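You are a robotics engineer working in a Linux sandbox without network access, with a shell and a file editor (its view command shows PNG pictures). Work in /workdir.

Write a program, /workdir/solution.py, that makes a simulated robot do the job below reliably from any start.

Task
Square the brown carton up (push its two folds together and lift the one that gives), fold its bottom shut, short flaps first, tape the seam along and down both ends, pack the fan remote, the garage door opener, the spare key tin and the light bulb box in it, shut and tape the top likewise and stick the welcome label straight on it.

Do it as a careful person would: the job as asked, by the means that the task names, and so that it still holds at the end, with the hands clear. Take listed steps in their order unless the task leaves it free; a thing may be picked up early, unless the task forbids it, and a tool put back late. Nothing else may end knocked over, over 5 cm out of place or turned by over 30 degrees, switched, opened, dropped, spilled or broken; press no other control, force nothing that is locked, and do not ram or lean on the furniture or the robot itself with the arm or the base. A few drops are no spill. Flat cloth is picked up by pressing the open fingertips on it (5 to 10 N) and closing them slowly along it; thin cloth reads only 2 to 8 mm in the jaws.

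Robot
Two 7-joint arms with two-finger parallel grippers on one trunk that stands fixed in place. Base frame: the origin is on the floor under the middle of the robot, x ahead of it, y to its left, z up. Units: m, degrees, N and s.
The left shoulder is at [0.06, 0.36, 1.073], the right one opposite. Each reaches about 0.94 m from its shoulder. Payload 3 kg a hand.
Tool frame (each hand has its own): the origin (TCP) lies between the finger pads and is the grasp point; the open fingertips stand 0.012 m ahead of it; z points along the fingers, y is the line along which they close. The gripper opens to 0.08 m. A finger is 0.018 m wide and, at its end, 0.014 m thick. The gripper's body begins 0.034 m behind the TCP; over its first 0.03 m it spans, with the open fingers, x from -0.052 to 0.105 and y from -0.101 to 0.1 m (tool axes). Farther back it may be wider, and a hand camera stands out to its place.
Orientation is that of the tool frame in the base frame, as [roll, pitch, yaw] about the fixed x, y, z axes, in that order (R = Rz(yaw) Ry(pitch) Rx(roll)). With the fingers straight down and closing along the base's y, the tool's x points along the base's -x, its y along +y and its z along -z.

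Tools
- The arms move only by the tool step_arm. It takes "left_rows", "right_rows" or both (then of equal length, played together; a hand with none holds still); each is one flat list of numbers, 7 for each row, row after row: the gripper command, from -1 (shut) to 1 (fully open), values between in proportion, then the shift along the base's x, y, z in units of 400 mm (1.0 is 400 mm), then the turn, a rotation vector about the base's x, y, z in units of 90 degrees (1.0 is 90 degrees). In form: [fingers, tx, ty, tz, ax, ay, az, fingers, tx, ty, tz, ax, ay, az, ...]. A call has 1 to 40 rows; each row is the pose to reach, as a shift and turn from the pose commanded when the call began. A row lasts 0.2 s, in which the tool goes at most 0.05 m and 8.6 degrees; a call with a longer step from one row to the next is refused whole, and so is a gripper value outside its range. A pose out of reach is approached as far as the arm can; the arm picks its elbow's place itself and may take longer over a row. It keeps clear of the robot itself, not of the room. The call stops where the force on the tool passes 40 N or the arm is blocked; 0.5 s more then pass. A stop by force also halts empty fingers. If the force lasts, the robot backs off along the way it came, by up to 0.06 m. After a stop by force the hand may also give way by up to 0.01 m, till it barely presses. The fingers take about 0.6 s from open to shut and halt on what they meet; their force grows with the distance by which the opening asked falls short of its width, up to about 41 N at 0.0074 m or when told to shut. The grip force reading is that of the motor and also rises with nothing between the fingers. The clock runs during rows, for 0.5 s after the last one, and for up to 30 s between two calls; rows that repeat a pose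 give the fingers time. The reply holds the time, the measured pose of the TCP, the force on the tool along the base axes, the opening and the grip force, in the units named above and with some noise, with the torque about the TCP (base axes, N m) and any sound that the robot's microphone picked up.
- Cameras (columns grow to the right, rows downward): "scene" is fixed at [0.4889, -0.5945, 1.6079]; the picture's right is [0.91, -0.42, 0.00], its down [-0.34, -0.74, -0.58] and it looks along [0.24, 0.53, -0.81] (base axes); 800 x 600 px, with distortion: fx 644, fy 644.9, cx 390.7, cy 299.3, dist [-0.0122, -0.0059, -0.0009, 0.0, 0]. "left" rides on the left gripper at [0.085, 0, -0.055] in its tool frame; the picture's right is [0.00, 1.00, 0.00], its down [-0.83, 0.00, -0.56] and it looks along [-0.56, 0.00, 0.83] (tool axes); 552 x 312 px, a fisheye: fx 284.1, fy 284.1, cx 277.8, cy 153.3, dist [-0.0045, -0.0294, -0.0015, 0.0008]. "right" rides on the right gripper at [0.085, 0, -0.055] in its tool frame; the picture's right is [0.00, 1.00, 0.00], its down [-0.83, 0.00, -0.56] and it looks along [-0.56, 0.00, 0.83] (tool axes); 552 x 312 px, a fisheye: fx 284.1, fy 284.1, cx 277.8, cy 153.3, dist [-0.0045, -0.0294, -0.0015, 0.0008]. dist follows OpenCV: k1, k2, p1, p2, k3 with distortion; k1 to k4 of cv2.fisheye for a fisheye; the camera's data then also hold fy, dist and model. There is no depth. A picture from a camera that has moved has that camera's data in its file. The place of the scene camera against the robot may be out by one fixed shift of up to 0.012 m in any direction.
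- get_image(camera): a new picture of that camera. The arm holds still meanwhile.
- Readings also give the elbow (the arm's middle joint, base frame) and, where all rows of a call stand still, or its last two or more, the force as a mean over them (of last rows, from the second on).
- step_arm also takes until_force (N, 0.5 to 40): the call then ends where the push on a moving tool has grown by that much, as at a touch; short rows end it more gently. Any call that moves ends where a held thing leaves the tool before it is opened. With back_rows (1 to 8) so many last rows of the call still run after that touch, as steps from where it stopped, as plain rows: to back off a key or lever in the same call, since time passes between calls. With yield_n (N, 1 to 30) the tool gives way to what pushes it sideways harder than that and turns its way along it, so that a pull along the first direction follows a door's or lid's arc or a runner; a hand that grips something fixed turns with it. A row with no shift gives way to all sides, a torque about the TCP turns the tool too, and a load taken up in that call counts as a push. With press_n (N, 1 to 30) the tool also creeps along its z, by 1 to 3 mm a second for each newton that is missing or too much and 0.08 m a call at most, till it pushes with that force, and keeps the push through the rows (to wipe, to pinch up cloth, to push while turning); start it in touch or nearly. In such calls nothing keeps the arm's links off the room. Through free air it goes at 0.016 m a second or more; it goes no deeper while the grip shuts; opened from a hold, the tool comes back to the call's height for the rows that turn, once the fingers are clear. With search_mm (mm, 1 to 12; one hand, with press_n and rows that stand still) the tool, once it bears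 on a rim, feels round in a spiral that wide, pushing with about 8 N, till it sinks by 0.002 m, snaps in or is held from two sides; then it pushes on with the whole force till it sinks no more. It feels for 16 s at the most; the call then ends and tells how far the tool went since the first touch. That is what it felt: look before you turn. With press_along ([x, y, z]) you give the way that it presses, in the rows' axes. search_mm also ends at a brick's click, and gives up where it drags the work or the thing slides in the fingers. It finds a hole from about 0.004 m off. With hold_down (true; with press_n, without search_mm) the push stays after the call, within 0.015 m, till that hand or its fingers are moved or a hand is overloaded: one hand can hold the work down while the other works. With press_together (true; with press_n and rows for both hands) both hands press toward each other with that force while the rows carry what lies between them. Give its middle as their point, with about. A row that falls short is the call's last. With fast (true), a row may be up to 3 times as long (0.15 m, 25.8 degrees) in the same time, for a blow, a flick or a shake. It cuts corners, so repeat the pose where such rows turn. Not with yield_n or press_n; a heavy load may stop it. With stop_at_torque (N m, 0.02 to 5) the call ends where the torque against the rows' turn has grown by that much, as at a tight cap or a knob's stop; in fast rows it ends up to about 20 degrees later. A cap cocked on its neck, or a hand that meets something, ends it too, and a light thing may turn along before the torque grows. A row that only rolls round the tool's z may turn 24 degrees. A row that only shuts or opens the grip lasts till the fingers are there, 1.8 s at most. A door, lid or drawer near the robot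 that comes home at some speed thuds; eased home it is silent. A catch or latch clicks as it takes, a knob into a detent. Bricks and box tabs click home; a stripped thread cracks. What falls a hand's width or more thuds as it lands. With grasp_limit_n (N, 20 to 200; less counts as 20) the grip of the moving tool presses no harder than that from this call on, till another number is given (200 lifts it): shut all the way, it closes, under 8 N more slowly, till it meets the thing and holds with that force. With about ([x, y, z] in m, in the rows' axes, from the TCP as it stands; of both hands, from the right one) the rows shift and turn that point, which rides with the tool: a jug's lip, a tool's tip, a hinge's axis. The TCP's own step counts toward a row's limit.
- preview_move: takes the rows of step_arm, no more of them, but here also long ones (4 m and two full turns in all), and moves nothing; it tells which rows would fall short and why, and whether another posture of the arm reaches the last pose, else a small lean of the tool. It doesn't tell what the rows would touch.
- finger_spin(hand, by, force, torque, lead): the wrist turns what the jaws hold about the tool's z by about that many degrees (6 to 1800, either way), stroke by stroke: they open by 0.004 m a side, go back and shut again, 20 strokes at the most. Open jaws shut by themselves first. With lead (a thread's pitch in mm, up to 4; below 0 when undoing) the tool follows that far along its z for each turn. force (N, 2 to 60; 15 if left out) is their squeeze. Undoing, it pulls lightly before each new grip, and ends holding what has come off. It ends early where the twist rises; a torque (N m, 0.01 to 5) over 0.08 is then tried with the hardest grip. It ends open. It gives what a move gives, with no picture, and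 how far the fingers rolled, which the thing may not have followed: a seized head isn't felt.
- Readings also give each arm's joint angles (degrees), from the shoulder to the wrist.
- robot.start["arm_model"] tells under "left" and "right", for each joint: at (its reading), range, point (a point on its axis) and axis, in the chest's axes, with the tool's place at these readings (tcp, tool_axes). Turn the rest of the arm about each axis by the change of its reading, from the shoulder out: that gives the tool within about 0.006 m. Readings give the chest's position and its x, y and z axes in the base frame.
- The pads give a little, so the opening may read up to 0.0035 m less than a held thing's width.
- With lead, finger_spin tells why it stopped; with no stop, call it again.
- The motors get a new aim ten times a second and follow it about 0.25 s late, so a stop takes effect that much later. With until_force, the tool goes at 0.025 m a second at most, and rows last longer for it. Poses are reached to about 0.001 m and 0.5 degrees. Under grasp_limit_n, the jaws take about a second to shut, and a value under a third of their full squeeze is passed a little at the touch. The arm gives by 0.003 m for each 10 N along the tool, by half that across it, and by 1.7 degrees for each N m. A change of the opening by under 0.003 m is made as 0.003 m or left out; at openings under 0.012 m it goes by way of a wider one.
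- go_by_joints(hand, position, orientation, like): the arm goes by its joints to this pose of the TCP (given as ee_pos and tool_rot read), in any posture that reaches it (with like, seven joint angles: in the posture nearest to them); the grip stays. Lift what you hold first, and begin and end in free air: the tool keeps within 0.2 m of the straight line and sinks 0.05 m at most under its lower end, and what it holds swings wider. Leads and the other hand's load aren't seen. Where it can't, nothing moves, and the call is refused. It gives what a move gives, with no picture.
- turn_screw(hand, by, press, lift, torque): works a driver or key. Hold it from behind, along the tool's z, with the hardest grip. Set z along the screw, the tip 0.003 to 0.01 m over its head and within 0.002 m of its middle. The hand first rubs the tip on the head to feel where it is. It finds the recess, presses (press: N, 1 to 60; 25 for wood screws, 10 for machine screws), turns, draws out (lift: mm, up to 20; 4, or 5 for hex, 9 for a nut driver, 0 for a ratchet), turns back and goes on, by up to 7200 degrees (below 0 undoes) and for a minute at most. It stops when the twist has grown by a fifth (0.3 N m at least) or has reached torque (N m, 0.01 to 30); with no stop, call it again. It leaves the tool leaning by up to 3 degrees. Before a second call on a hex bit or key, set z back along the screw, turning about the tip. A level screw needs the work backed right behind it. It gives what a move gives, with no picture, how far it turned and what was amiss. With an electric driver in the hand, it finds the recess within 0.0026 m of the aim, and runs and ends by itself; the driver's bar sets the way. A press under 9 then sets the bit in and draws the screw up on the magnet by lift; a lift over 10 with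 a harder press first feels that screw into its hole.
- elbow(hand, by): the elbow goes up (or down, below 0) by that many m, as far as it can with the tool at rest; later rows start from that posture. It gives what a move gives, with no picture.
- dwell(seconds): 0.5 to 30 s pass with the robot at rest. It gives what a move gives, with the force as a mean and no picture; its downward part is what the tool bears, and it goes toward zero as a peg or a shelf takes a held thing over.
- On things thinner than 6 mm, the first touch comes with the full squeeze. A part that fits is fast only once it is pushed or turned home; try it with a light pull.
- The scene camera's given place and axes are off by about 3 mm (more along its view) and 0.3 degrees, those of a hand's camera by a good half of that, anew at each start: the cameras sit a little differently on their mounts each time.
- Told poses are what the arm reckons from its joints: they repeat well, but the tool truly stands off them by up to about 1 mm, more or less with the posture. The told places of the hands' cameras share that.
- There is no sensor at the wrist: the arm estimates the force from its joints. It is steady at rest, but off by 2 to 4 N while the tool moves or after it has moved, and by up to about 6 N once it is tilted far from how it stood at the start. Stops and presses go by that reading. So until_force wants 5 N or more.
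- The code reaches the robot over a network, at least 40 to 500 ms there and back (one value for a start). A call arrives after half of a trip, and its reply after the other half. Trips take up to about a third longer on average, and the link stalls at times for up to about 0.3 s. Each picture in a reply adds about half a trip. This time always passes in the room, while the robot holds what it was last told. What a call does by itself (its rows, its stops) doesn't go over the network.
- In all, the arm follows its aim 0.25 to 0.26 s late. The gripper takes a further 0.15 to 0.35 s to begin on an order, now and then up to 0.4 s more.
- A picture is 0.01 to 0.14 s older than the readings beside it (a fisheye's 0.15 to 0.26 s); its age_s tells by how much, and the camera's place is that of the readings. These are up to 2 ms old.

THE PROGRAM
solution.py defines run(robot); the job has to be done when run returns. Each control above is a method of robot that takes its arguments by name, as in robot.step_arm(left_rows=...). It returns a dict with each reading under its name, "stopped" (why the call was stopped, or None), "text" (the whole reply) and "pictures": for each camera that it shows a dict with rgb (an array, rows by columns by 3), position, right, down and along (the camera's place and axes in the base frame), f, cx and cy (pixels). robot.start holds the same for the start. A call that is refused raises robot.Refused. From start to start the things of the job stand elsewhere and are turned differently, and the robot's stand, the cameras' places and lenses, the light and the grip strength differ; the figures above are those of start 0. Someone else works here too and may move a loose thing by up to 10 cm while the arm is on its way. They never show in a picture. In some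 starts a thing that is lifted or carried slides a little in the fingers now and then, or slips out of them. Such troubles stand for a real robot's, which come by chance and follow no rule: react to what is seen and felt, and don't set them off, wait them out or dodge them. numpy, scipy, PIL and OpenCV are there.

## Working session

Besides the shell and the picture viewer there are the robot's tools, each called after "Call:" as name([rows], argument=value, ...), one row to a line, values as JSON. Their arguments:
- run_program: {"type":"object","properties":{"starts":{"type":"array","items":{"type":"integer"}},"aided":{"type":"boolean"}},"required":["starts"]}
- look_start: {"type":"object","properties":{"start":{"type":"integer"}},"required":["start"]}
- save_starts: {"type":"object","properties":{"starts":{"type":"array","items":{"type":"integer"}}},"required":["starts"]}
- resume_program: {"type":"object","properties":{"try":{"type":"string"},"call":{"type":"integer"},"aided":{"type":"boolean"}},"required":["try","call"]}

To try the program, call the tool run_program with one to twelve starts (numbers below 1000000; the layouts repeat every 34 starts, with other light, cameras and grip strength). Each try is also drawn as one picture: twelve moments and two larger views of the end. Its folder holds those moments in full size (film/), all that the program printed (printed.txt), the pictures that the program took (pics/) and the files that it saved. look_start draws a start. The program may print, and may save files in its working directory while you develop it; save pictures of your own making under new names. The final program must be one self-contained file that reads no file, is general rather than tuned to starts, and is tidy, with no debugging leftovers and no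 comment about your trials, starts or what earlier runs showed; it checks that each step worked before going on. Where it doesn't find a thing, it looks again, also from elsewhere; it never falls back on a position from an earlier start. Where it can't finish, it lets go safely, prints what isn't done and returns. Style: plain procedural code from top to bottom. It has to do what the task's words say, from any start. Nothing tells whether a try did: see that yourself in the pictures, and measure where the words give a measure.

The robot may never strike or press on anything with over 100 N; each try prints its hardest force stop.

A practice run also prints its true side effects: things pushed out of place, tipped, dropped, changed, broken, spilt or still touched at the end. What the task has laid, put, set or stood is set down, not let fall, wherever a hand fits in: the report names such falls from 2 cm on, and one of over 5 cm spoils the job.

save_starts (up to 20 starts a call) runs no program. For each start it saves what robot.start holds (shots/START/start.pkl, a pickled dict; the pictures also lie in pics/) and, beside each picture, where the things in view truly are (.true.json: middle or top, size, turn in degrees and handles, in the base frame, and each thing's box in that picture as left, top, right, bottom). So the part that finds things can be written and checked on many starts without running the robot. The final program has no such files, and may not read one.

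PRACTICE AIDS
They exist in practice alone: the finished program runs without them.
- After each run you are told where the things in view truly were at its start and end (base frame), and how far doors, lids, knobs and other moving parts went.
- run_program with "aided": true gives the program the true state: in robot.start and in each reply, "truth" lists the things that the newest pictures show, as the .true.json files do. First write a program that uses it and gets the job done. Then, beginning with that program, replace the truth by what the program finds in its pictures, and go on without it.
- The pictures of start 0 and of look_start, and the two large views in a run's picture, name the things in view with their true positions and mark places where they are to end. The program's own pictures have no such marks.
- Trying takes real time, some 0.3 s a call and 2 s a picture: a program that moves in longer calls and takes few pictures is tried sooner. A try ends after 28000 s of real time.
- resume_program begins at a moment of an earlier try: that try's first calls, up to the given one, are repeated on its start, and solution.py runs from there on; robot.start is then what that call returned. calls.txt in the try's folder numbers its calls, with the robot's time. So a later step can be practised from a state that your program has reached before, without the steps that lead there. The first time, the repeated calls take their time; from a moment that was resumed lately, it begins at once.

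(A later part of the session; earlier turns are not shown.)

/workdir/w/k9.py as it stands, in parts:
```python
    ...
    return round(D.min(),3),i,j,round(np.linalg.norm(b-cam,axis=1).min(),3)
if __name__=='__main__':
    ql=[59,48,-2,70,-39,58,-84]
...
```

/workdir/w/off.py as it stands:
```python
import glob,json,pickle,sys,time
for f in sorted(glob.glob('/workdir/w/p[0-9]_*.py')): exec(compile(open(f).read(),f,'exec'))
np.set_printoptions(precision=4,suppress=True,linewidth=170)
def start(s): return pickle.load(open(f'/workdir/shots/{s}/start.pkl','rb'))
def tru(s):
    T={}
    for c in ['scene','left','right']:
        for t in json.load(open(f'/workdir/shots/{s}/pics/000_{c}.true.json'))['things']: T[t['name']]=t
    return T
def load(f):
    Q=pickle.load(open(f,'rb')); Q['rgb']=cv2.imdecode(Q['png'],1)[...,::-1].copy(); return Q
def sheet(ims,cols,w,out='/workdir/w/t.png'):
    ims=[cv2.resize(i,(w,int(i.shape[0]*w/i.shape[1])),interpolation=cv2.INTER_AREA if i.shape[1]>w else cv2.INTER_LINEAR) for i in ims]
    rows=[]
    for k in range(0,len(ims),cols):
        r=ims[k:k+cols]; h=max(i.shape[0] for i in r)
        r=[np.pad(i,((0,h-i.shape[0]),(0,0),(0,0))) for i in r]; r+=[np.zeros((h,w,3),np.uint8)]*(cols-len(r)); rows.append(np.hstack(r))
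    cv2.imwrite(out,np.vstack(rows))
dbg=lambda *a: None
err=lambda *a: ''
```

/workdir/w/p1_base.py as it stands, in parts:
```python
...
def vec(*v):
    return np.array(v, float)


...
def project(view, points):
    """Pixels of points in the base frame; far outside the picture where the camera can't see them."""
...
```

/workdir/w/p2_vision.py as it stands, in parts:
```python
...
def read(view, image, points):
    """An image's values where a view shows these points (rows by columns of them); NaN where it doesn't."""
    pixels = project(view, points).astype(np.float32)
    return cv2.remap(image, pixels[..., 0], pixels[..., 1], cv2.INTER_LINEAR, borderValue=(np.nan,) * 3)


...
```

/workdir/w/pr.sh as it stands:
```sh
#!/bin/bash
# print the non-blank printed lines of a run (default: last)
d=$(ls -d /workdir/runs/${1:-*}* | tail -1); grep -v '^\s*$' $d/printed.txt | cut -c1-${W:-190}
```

View /workdir/w/t.png

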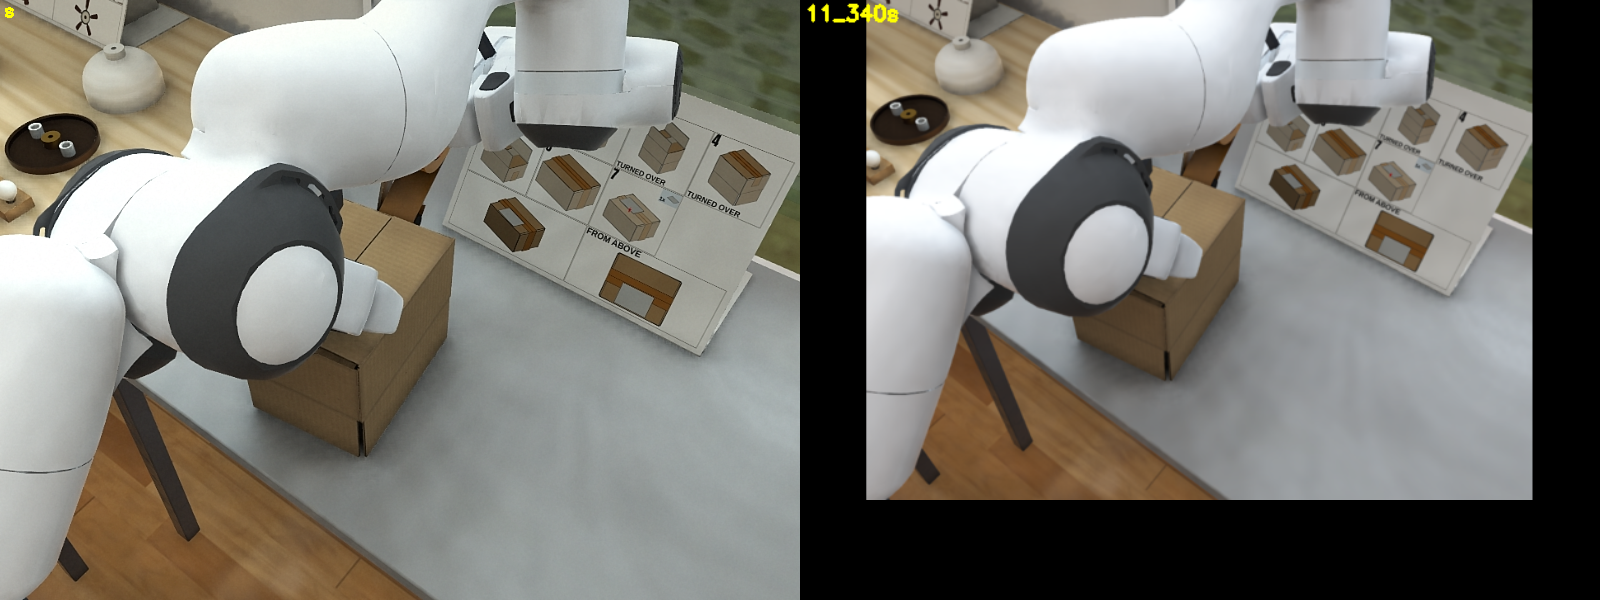

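```bash
cd /workdir/w; W=210 ./pr.sh 088_start50 | sed -n '/===== 5/,/===== 6/p' | grep -vE '^  pic|carton \[|^BOX' | head -30; echo; W=210 ./pr.sh 088_start71 | sed -n '/===== 4/,/===== 5/p' | grep -vE '^  pic|carton \[|^BOX' | head -24;  W=210 ./pr.sh 088_start71 | grep -B6 -A8 "can't be set down'\|can't be set down\"" | grep -v '^  pic' | head -24; echo;  W=210 ./pr.sh 088_start126 | sed -n '/===== 4/,/===== 5/p' | grep -vE '^  pic|carton \[|^BOX' | head -14
```

```text
===== 5 packing the garage door opener t554 call 233
   locate garage door opener sure 0.92 [0.8458 0.2273] -13.7 err [ 0.8 -1.7] 0.3 z0.750 tilt 0
   locate garage door opener sure 0.88 [0.8394 0.2572] -13.9 err [-0.6 -0.8] 0.1 z0.750 tilt 0
grip t595 |l [0.821, 0.262, 0.756] F[-0.5, 1.5, 2.2] w0.0443
   STOP stopped in row 1 (left hand): the held thing left the tool; the commanded pose is now the measured one
Letting go, as the garage door opener has slipped out of the fingers.
FAILED Failed('the garage door opener has slipped out of the fingers') ['fetch_and_put:1355', 'relay:1324', 'set_down:583', 'go:170', 'move:1515', 'move:161']
 t605 |l [0.62, -0.19, 0.786] F[0.2, -0.5, 2.4] w0.0 |r [0.42, -0.56, 1.119] F[-1.4, -1.1, -0.8] w0.0796
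  q [50, 68, -11, 52, 12, 60, 41] [-17, -26, -11, 138, -5, 68, -25]
   SHORT t612 |l [0.618, -0.189, 1.051] F[0.2, 0.4, 2.0] w0.0199 |r [0.42, -0.561, 1.14] F[-0.7, -0.5, -1.7] w0.0796
  q [47, 62, -11, 25, 9, 94, 43] [-17, -27, -10, 135, -5, 72, -25]
   SHORT t613 |l [0.617, -0.186, 1.06] F[1.4, 1.7, 2.2] w0.0199 |r [0.42, -0.561, 1.14] F[-0.5, -0.6, -2.0] w0.0796
  q [47, 59, -8, 29, 7, 93, 44] [-17, -27, -10, 135, -5, 72, -25]
INSIDE 0.001 0.002
   garage door opener {'centre': [0.6, -0.182, 0.75], 'size': [0.07, 0.045, 0.02], 'yaw': -168.0, 'tilt': 0, 'foot_top_z': [0.74, 0.76]}
   locate garage door opener sure 0.96 [ 0.6002 -0.1816] -168.4 err [0.2 0.4] -0.4 z0.750 tilt 0
grip t636 |r [0.571, -0.188, 0.762] F[1.6, 1.1, -1.1] w0.0
Letting go, as the garage door opener isn't in the fingers.
FAILED Failed("the garage door opener isn't in the fingers") ['fetch_and_put:1354', 'put_in_carton:1340', 'grip_item:1301', 'grip:576', 'need:29']
 t636 |l [0.42, 0.3, 1.12] F[0.9, -0.1, 2.7] w0.08 |r [0.571, -0.188, 0.762] F[1.6, 1.1, -1.1] w0.0
  q [24, -36, -13, 144, -8, 71, 16] [15, 34, 3, 120, -1, 36, 7]
INSIDE 0.001 0.002
   garage door opener {'centre': [0.593, -0.086, 0.75], 'size': [0.07, 0.045, 0.02], 'yaw': -168.0, 'tilt': 0, 'foot_top_z': [0.74, 0.76]}
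   locate garage door opener sure 0.99 [ 0.5923 -0.0865] -168.4 err [-0.7 -0.5] -0.4 z0.750 tilt 0
   locate garage door opener sure 0.96 [ 0.592 -0.086] -168.3 err [-1.  0.] -0.3 z0.750 tilt 0
grip t674 |l [0.592, -0.086, 0.757] F[0.0, 0.5, 2.4] w0.0443
set t680 |l [0.6, -0.19, 0.757] F[0.5, -2.5, 2.5] w0.0673
   locate garage door opener sure 0.98 [ 0.5997 -0.1893] -179.7 err [-1.3 -0.3] 0.3 z0.750 tilt 0
grip t697 |r [0.57, -0.189, 0.762] F[1.4, -0.9, -1.3] w0.0441
low t711 |r [0.6, -0.385, 0.794] F[0.9, 0.4, -2.1] w0.0441

===== 4 packing the spare key tin t482 call 202
   locate spare key tin sure 0.89 [ 0.808  -0.1528] -137.9 err [-0.   0.2] 0.1 z0.752 tilt 0
grip t514 |r [0.792, -0.167, 0.759] F[0.7, -0.2, 0.9] w0.0496
set t522 |r [0.548, -0.19, 0.759] F[1.1, 0.0, 2.3] w0.0717
   locate spare key tin sure 1.05 [ 0.5718 -0.1908] -0.3 err [1.8 0.2] -0.3 z0.752 tilt 0
grip t533 |r [0.547, -0.191, 0.766] F[0.8, 0.0, 2.4] w0.0496
   HEARD t536 heard: thud
   STOP stopped in row 7 (right hand): the held thing left the tool; the commanded pose is now the measured one
Letting go, as the spare key tin has slipped out of the fingers.
FAILED Failed('the spare key tin has slipped out of the fingers') ['fetch_and_put:1354', 'put_in_carton:1344', 'go:170', 'move:1515', 'move:161']
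 t536 |l [0.42, 0.3, 1.12] F[-0.9, 0.2, -2.0] w0.08 |r [0.552, -0.212, 0.986] F[0.4, -0.1, 0.0] w0.0038
  q [13, -35, -3, 145, -2, 70, 11] [19, 5, -4, 124, 5, 60, 22]
INSIDE 0.000 0.000
   spare key tin {'centre': [0.556, -0.194, 0.752], 'size': [0.08, 0.05, 0.024], 'yaw': -47.0, 'tilt': 0, 'foot_top_z': [0.74, 0.764]}
   locate spare key tin sure 1.02 [ 0.5572 -0.1945] -46.5 err [ 1.2 -0.5] 0.5 z0.752 tilt 0
grip t570 |l [0.557, -0.194, 0.76] F[-2.0, -0.8, -2.6] w0.0496
set t577 |l [0.57, -0.19, 0.759] F[-1.2, -0.1, -1.3] w0.0717
   locate spare key tin sure 1.02 [ 0.5703 -0.1909] 0.3 err [ 2.3 -0.9] 0.3 z0.752 tilt 0
grip t594 |r [0.545, -0.192, 0.766] F[-1.0, -1.6, 2.1] w0.0496
low t608 |r [0.602, -0.415, 0.793] F[0.8, 0.3, 1.1] w0.0496
set t610 |r [0.602, -0.416, 0.781] F[1.0, -0.3, 1.1] w0.0656
INSIDE 0.000 0.068
   spare key tin {'centre': [0.606, -0.44, 0.756], 'size': [0.08, 0.05, 0.024], 'yaw': -80.0, 'tilt': 0, 'foot_top_z': [0.743, 0.768]}
===== 5 packing the garage door opener t625 call 264
run t1119 |r [0.404, -0.275, 0.957] F[-4.6, -2.7, -3.8] w0.0234
  q [29, 38, 19, 101, 34, 18, -69] [23, 27, -46, 92, 20, 70, -27]
   GUN put centre [ 3.  -0.5 10. ] handle [ -2.   0. -18.] ff 25.8 M [-0.25, 0.41, -0.06]  btf=90.2 bw=89.8 fbf=90 ftf=90.4 lbf=89.8 ltf=91.4 lw=90.2 rtf=91.5
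   STOP stopped in row 1 (right hand): the force on the tool changed by as much as was asked; the commanded pose now lies on the row's line, as far along as t
Letting go, as the tape gun can't be set down.
FAILED Failed("the tape gun can't be set down") ['tape:1148', 'put_gun:785', 'set_down:584', 'need:29']
 t1133 |l [0.57, -0.175, 0.904] F[-1.8, -0.5, -3.2] w0.0403 |r [0.584, -0.632, 0.8] F[0.6, -0.2, 1.0] w0.023
  q [29, 38, 19, 101, 34, 18, -69] [-2, 34, -23, 121, 61, 24, -84]
   carton [0.44 0.54 0.63 0.66 0.92]
BOX [ 0.6136 -0.2372] yaw 8.9 skew 0.0  btf=90.2 ftf=90.4 ltf=91.4
stage shut

===== 4 packing the spare key tin t532 call 234
   locate spare key tin sure 1.06 [ 0.6495 -0.0584] -167.6 err [ 0.5 -1.4] -0.6 z0.752 tilt 0
grip t555 |l [0.65, -0.059, 0.759] F[-0.9, 0.8, 1.9] w0.0496
   STOP stopped in row 1 (left hand): the force on the tool changed by as much as was asked; the commanded pose now lies on the row's line, as far along as th
set t562 |l [0.6, -0.189, 0.759] F[-0.7, 1.7, 1.1] w0.0716
   locate spare key tin sure 1.04 [ 0.6019 -0.1882] -0.4 err [1.9 1.8] -0.4 z0.752 tilt 0
grip t577 |r [0.576, -0.188, 0.764] F[-0.9, 1.5, 2.1] w0.0
Letting go, as the spare key tin isn't in the fingers.
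FAILED Failed("the spare key tin isn't in the fingers") ['fetch_and_put:1354', 'put_in_carton:1340', 'grip_item:1301', 'grip:576', 'need:29']
 t577 |l [0.42, 0.3, 1.12] F[0.8, 0.7, 1.2] w0.0797 |r [0.576, -0.188, 0.764] F[-0.9, 1.5, 2.1] w0.0
  q [23, -36, -12, 144, -7, 70, 16] [22, 34, -4, 119, 9, 37, 11]
INSIDE 0.000 0.000
   spare key tin {'centre': [0.621, -0.105, 0.752], 'size': [0.08, 0.05, 0.024], 'yaw': 1.0, 'tilt': 0, 'foot_top_z': [0.74, 0.764]}
   locate spare key tin sure 1.01 [ 0.621  -0.1062] 0.1 err [ 0.  -1.2] -0.9 z0.752 tilt 0
```

```bash
cd /workdir/w; cat > s11.py <<'E'
exec(open('/workdir/w/off.py').read())
for d in sorted(glob.glob('/workdir/runs/07[3-9]*'))+['/workdir/runs/088_start66']:
    last=None
    for f in sorted(glob.glob(d+'/v*.pkl')):
        t=pickle.load(open(f,'rb'))['truth'].get('red tape gun')
        if t and t['centre'][2]<.81 and (abs(t['centre'][2]-.769)>.002 or t['tilt']):
            s=str({k:t[k] for k in t if k not in('name','box')})
            if s!=last: print(f[14:],s)
            last=s
E
python s11.py | cut -c1-260; python - <<'E'
import json
for t in json.load(open('/workdir/shots/0/pics/000_scene.true.json'))['things']:
    if 'gun' in t['name']: print(t)
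E
```

```text
077_start36/v011_right.pkl {'centre': [0.676, -0.608, 0.794], 'size': [0.307, 0.125, 0.058], 'yaw': 2.0, 'tilt': 0, 'foot_top_z': [0.764, 0.824], 'handles': [[0.583, -0.628, 0.794]]}
077_start36/v027_right.pkl {'centre': [0.66, -0.801, 0.793], 'size': [0.307, 0.125, 0.058], 'yaw': 0.0, 'tilt': 0, 'foot_top_z': [0.763, 0.822], 'handles': [[0.567, -0.819, 0.793]]}
077_start53/v011_right.pkl {'centre': [0.691, -0.542, 0.792], 'size': [0.307, 0.125, 0.058], 'yaw': -2.0, 'tilt': 2, 'foot_top_z': [0.757, 0.827], 'handles': [[0.597, -0.557, 0.795]]}
077_start53/v012_right.pkl {'centre': [0.665, -0.802, 0.809], 'size': [0.307, 0.125, 0.058], 'yaw': 0.0, 'tilt': 1, 'foot_top_z': [0.776, 0.841], 'handles': [[0.571, -0.818, 0.811]]}
077_start53/v027_right.pkl {'centre': [0.663, -0.801, 0.792], 'size': [0.307, 0.125, 0.058], 'yaw': 0.0, 'tilt': 2, 'foot_top_z': [0.759, 0.826], 'handles': [[0.569, -0.818, 0.795]]}
077_start53/v032_right.pkl {'centre': [0.618, -0.708, 0.793], 'size': [0.307, 0.125, 0.058], 'yaw': 12.0, 'tilt': 2, 'foot_top_z': [0.759, 0.827], 'handles': [[0.53, -0.744, 0.796]]}
078_start53/v004_right.pkl {'centre': [0.663, -0.801, 0.792], 'size': [0.307, 0.125, 0.058], 'yaw': 0.0, 'tilt': 2, 'foot_top_z': [0.756, 0.827], 'handles': [[0.569, -0.818, 0.796]]}
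078_start53/v009_right.pkl {'centre': [0.601, -0.729, 0.792], 'size': [0.307, 0.125, 0.058], 'yaw': 20.0, 'tilt': 2, 'foot_top_z': [0.756, 0.828], 'handles': [[0.519, -0.777, 0.796]]}
078_start53/v011_right.pkl {'centre': [0.666, -0.802, 0.806], 'size': [0.307, 0.125, 0.058], 'yaw': 0.0, 'tilt': 2, 'foot_top_z': [0.772, 0.84], 'handles': [[0.572, -0.819, 0.809]]}
078_start53/v017_right.pkl {'centre': [0.666, -0.801, 0.792], 'size': [0.307, 0.125, 0.058], 'yaw': 0.0, 'tilt': 2, 'foot_top_z': [0.758, 0.826], 'handles': [[0.573, -0.818, 0.795]]}
078_start53/v024_right.pkl {'centre': [0.668, -0.801, 0.792], 'size': [0.307, 0.125, 0.058], 'yaw': -1.0, 'tilt': 2, 'foot_top_z': [0.759, 0.826], 'handles': [[0.574, -0.817, 0.795]]}
078_start53/v029_right.pkl {'centre': [0.821, -0.431, 0.789], 'size': [0.307, 0.125, 0.058], 'yaw': -115.0, 'tilt': 90, 'foot_top_z': [0.676, 0.903], 'handles': [[0.86, -0.346, 0.772]]}
079_start53/v004_right.pkl {'centre': [0.663, -0.8, 0.793], 'size': [0.307, 0.125, 0.058], 'yaw': 0.0, 'tilt': 2, 'foot_top_z': [0.759, 0.826], 'handles': [[0.57, -0.818, 0.795]]}
088_start66/v011_right.pkl {'centre': [0.67, -0.492, 0.794], 'size': [0.307, 0.125, 0.058], 'yaw': 17.0, 'tilt': 0, 'foot_top_z': [0.765, 0.823], 'handles': [[0.585, -0.536, 0.794]]}
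088_start66/v012_right.pkl {'centre': [0.66, -0.801, 0.807], 'size': [0.307, 0.125, 0.058], 'yaw': 0.0, 'tilt': 2, 'foot_top_z': [0.773, 0.842], 'handles': [[0.566, -0.818, 0.811]]}
```

```bash
cd /workdir/w; python - <<'E'
exec(open('/workdir/w/off.py').read())
def crop(f,name='red tape gun',pad=25):
    Q=load(f); l,t,r,b=map(int,Q['truth'][name]['box']); cx,cy=(l+r)//2,(t+b)//2; h=max(r-l,b-t)//2+pad
    im=np.pad(Q['rgb'][...,::-1],((300,300),(300,300),(0,0))); return im[cy+300-h:cy+300+h,cx+300-h:cx+300+h].copy()
fs=['/workdir/runs/078_start53/v029_right.pkl','/workdir/runs/088_start66/v010_right.pkl','/workdir/runs/088_start85/v028_right.pkl']
fs+=[f for f in sorted(glob.glob('/workdir/runs/078_start53/v03*')) if 'red tape gun' in load(f)['truth']][:3]
ims=[]
for f in fs:
    try: ims.append(crop(f))
    except Exception as e: print(f,e)
sheet(ims,3,520)
E
```

```text
/workdir/runs/078_start53/v029_right.pkl 'box'
/workdir/runs/088_start66/v010_right.pkl 'box'
/workdir/runs/088_start85/v028_right.pkl [Errno 2] No such file or directory: '/workdir/runs/088_start85/v028_right.pkl'
/workdir/runs/078_start53/v030_right.pkl 'box'
/workdir/runs/078_start53/v031_left.pkl 'box'
/workdir/runs/078_start53/v036_right.pkl 'box'Traceback (most recent call last):
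  File "<stdin>", line 11, in <module>
  File "<string>", line 18, in sheet
    return _nx.concatenate(arrs, 0, dtype=dtype, casting=casting)
           ~~~~~~~~~~~~~~~^^^^^^^^^^^^^^^^^^^^^^^^^^^^^^^^^^^^^^^
ValueError: need at least one array to concatenate
```

View /workdir/w/t.png

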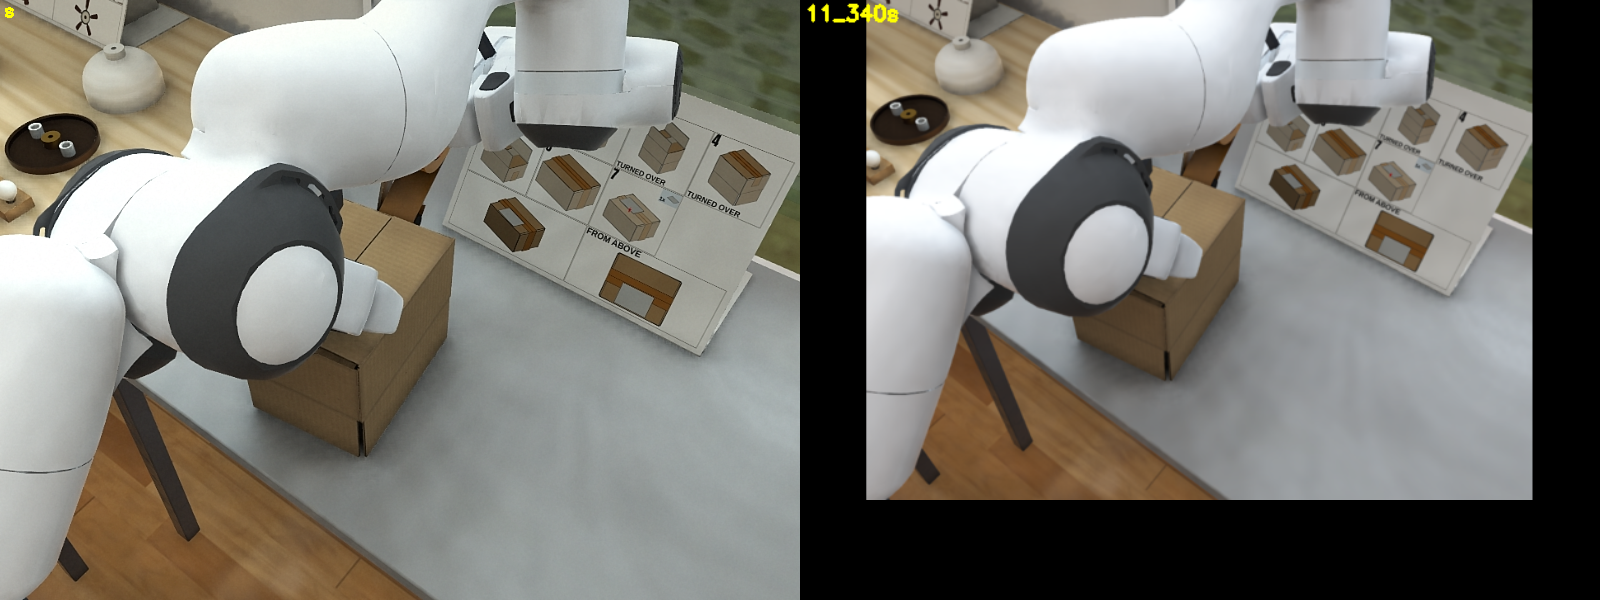

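```bash
cd /workdir/w; cat > cr.py <<'E'
exec(open('/workdir/w/off.py').read())
def crop(f,name='red tape gun',h=110):
    Q=load(f); cx,cy=project(Q,vec(*Q['truth'][name]['centre'])).astype(int)
    im=np.pad(Q['rgb'][...,::-1],((300,300),(300,300),(0,0))); return im[cy+300-h:cy+300+h,cx+300-h:cx+300+h].copy()
if __name__=='__main__':
    ims=[]
    for f in sys.argv[2:]:
        try: ims.append(crop(f,sys.argv[1]))
        except Exception as e: print(f,repr(e))
    sheet(ims,3,520)
E
python cr.py 'red tape gun' ../runs/078_start53/v029_right.pkl ../runs/088_start66/v010_right.pkl ../runs/088_start126/v029_right.pkl ../runs/078_start53/v030_right.pkl ../runs/078_start53/v031_left.pkl ../runs/078_start53/v036_right.pkl
```

```text
(no output)
```

View /workdir/w/t.png

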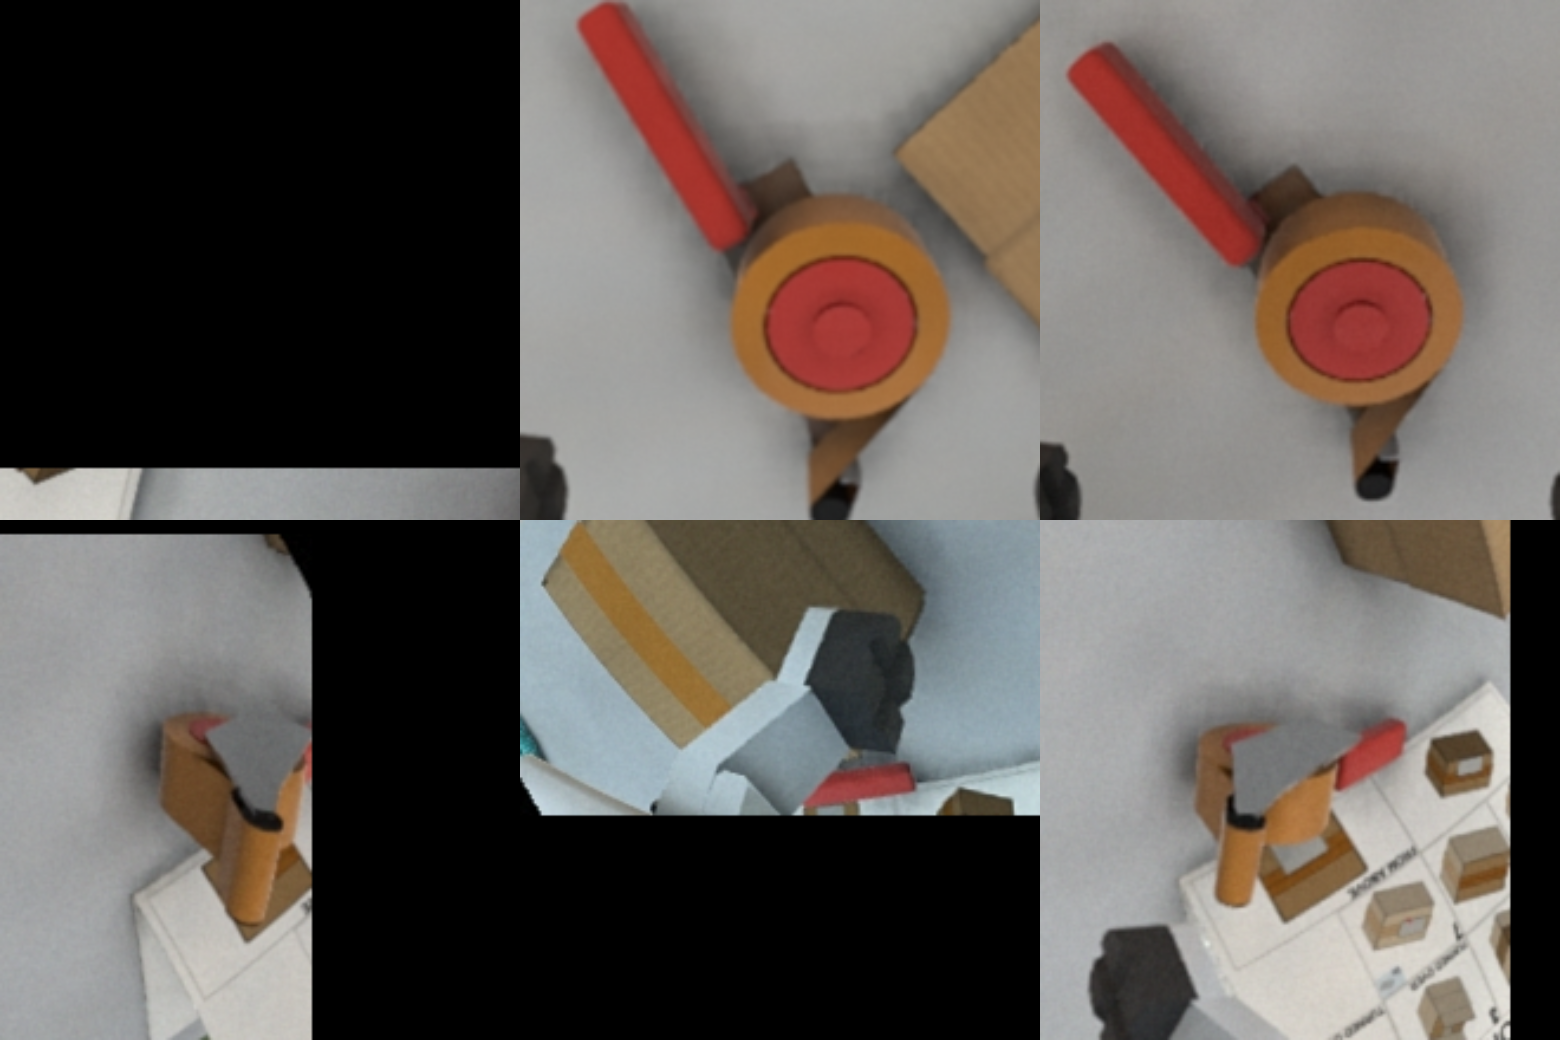

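```bash
cd /workdir/w; ./pr.sh 088_start85 | sed -n '/===== 3/,/===== 4/p' | grep -E '^(feel|run|   HEARD|TAPE|  pic)' | sed -n '14,30p'; ./pr.sh 088_start85 | grep -B4 TAPE | grep pic
```

```text
   HEARD t354 heard: rip
feel -0.0038 t354 |l [0.561, -0.25, 0.938] F[-1.1, -3.1, 20.8] w0.0285 |r [0.77, -0.219, 1.059] F[4.0, 4.3, 0.3] w0.0219
   HEARD t356 heard: rip
run t356 |r [0.764, -0.218, 1.074] F[7.0, 2.6, -2.1] w0.0222
   HEARD t358 heard: rip
run t358 |r [0.764, -0.219, 1.101] F[5.9, 3.0, -2.5] w0.0222
run t361 |r [0.742, -0.221, 1.128] F[0.0, 1.8, -1.4] w0.0219
   HEARD t365 heard: rip
feel -0.0009 t365 |l [0.561, -0.25, 0.938] F[-0.8, -3.5, 20.3] w0.0285 |r [0.742, -0.222, 1.118] F[0.5, 3.4, 5.3] w0.0219
   HEARD t366 heard: rip
run t366 |r [0.709, -0.226, 1.118] F[2.0, 3.4, 11.6] w0.0219
   HEARD t382 heard: rip, rip, rip, rip, rip
run t382 |r [0.483, -0.261, 1.117] F[1.4, 4.6, 11.5] w0.0219
run t393 |r [0.327, -0.284, 0.996] F[-0.3, 1.3, 1.8] w0.0219
   HEARD t397 heard: rip
feel -0.0022 t397 |l [0.582, -0.175, 0.939] F[-2.7, -0.7, 24.5] w0.0402 |r [0.337, -0.283, 0.996] F[-7.4, 3.4, 1.1] w0.0219
   HEARD t400 heard: rip, rip
  pic 38 left
  pic 39 right
  pic 46 left
  pic 47 right
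  pic 98 left
  pic 99 right
```

```bash
cd /workdir; ls; ls w | head -100; wc -l w/p?_*.py
```

```text
pics
runs
shots
solution.py
start0
w
b.png
cr.py
dev.py
dw.py
e1.py
e2.py
e3.py
e_flip.py
e_full.py
e_long.py
e_prep.py
e_short.py
e_short2.py
ed.py
geo.py
k1.py
k2.py
k3.py
k4.py
k5.py
k6.py
k7.py
k8.py
k9.py
kin.py
lib0.py
lib1.py
lib2.py
m0.png
m1.png
m2.png
mk.sh
mont.py
off.py
old_dw.txt
old_p3.txt
old_p3b.txt
old_p3c.txt
old_p4.txt
old_p4b.txt
old_p5.txt
old_p6b.txt
p1_base.py
p2_vision.py
p3_carton.py
p4_pack.py
p5_label.py
p6_run.py
pr.sh
pv.py
s1.py
s10.py
s11.py
s2.py
s3.py
s4.py
s5.py
s6.py
s7.py
s8.py
s9.py
sum.sh
t.png
v.sh
  247 w/p1_base.py
  276 w/p2_vision.py
  664 w/p3_carton.py
  194 w/p4_pack.py
   71 w/p5_label.py
   45 w/p6_run.py
 1497 total
```

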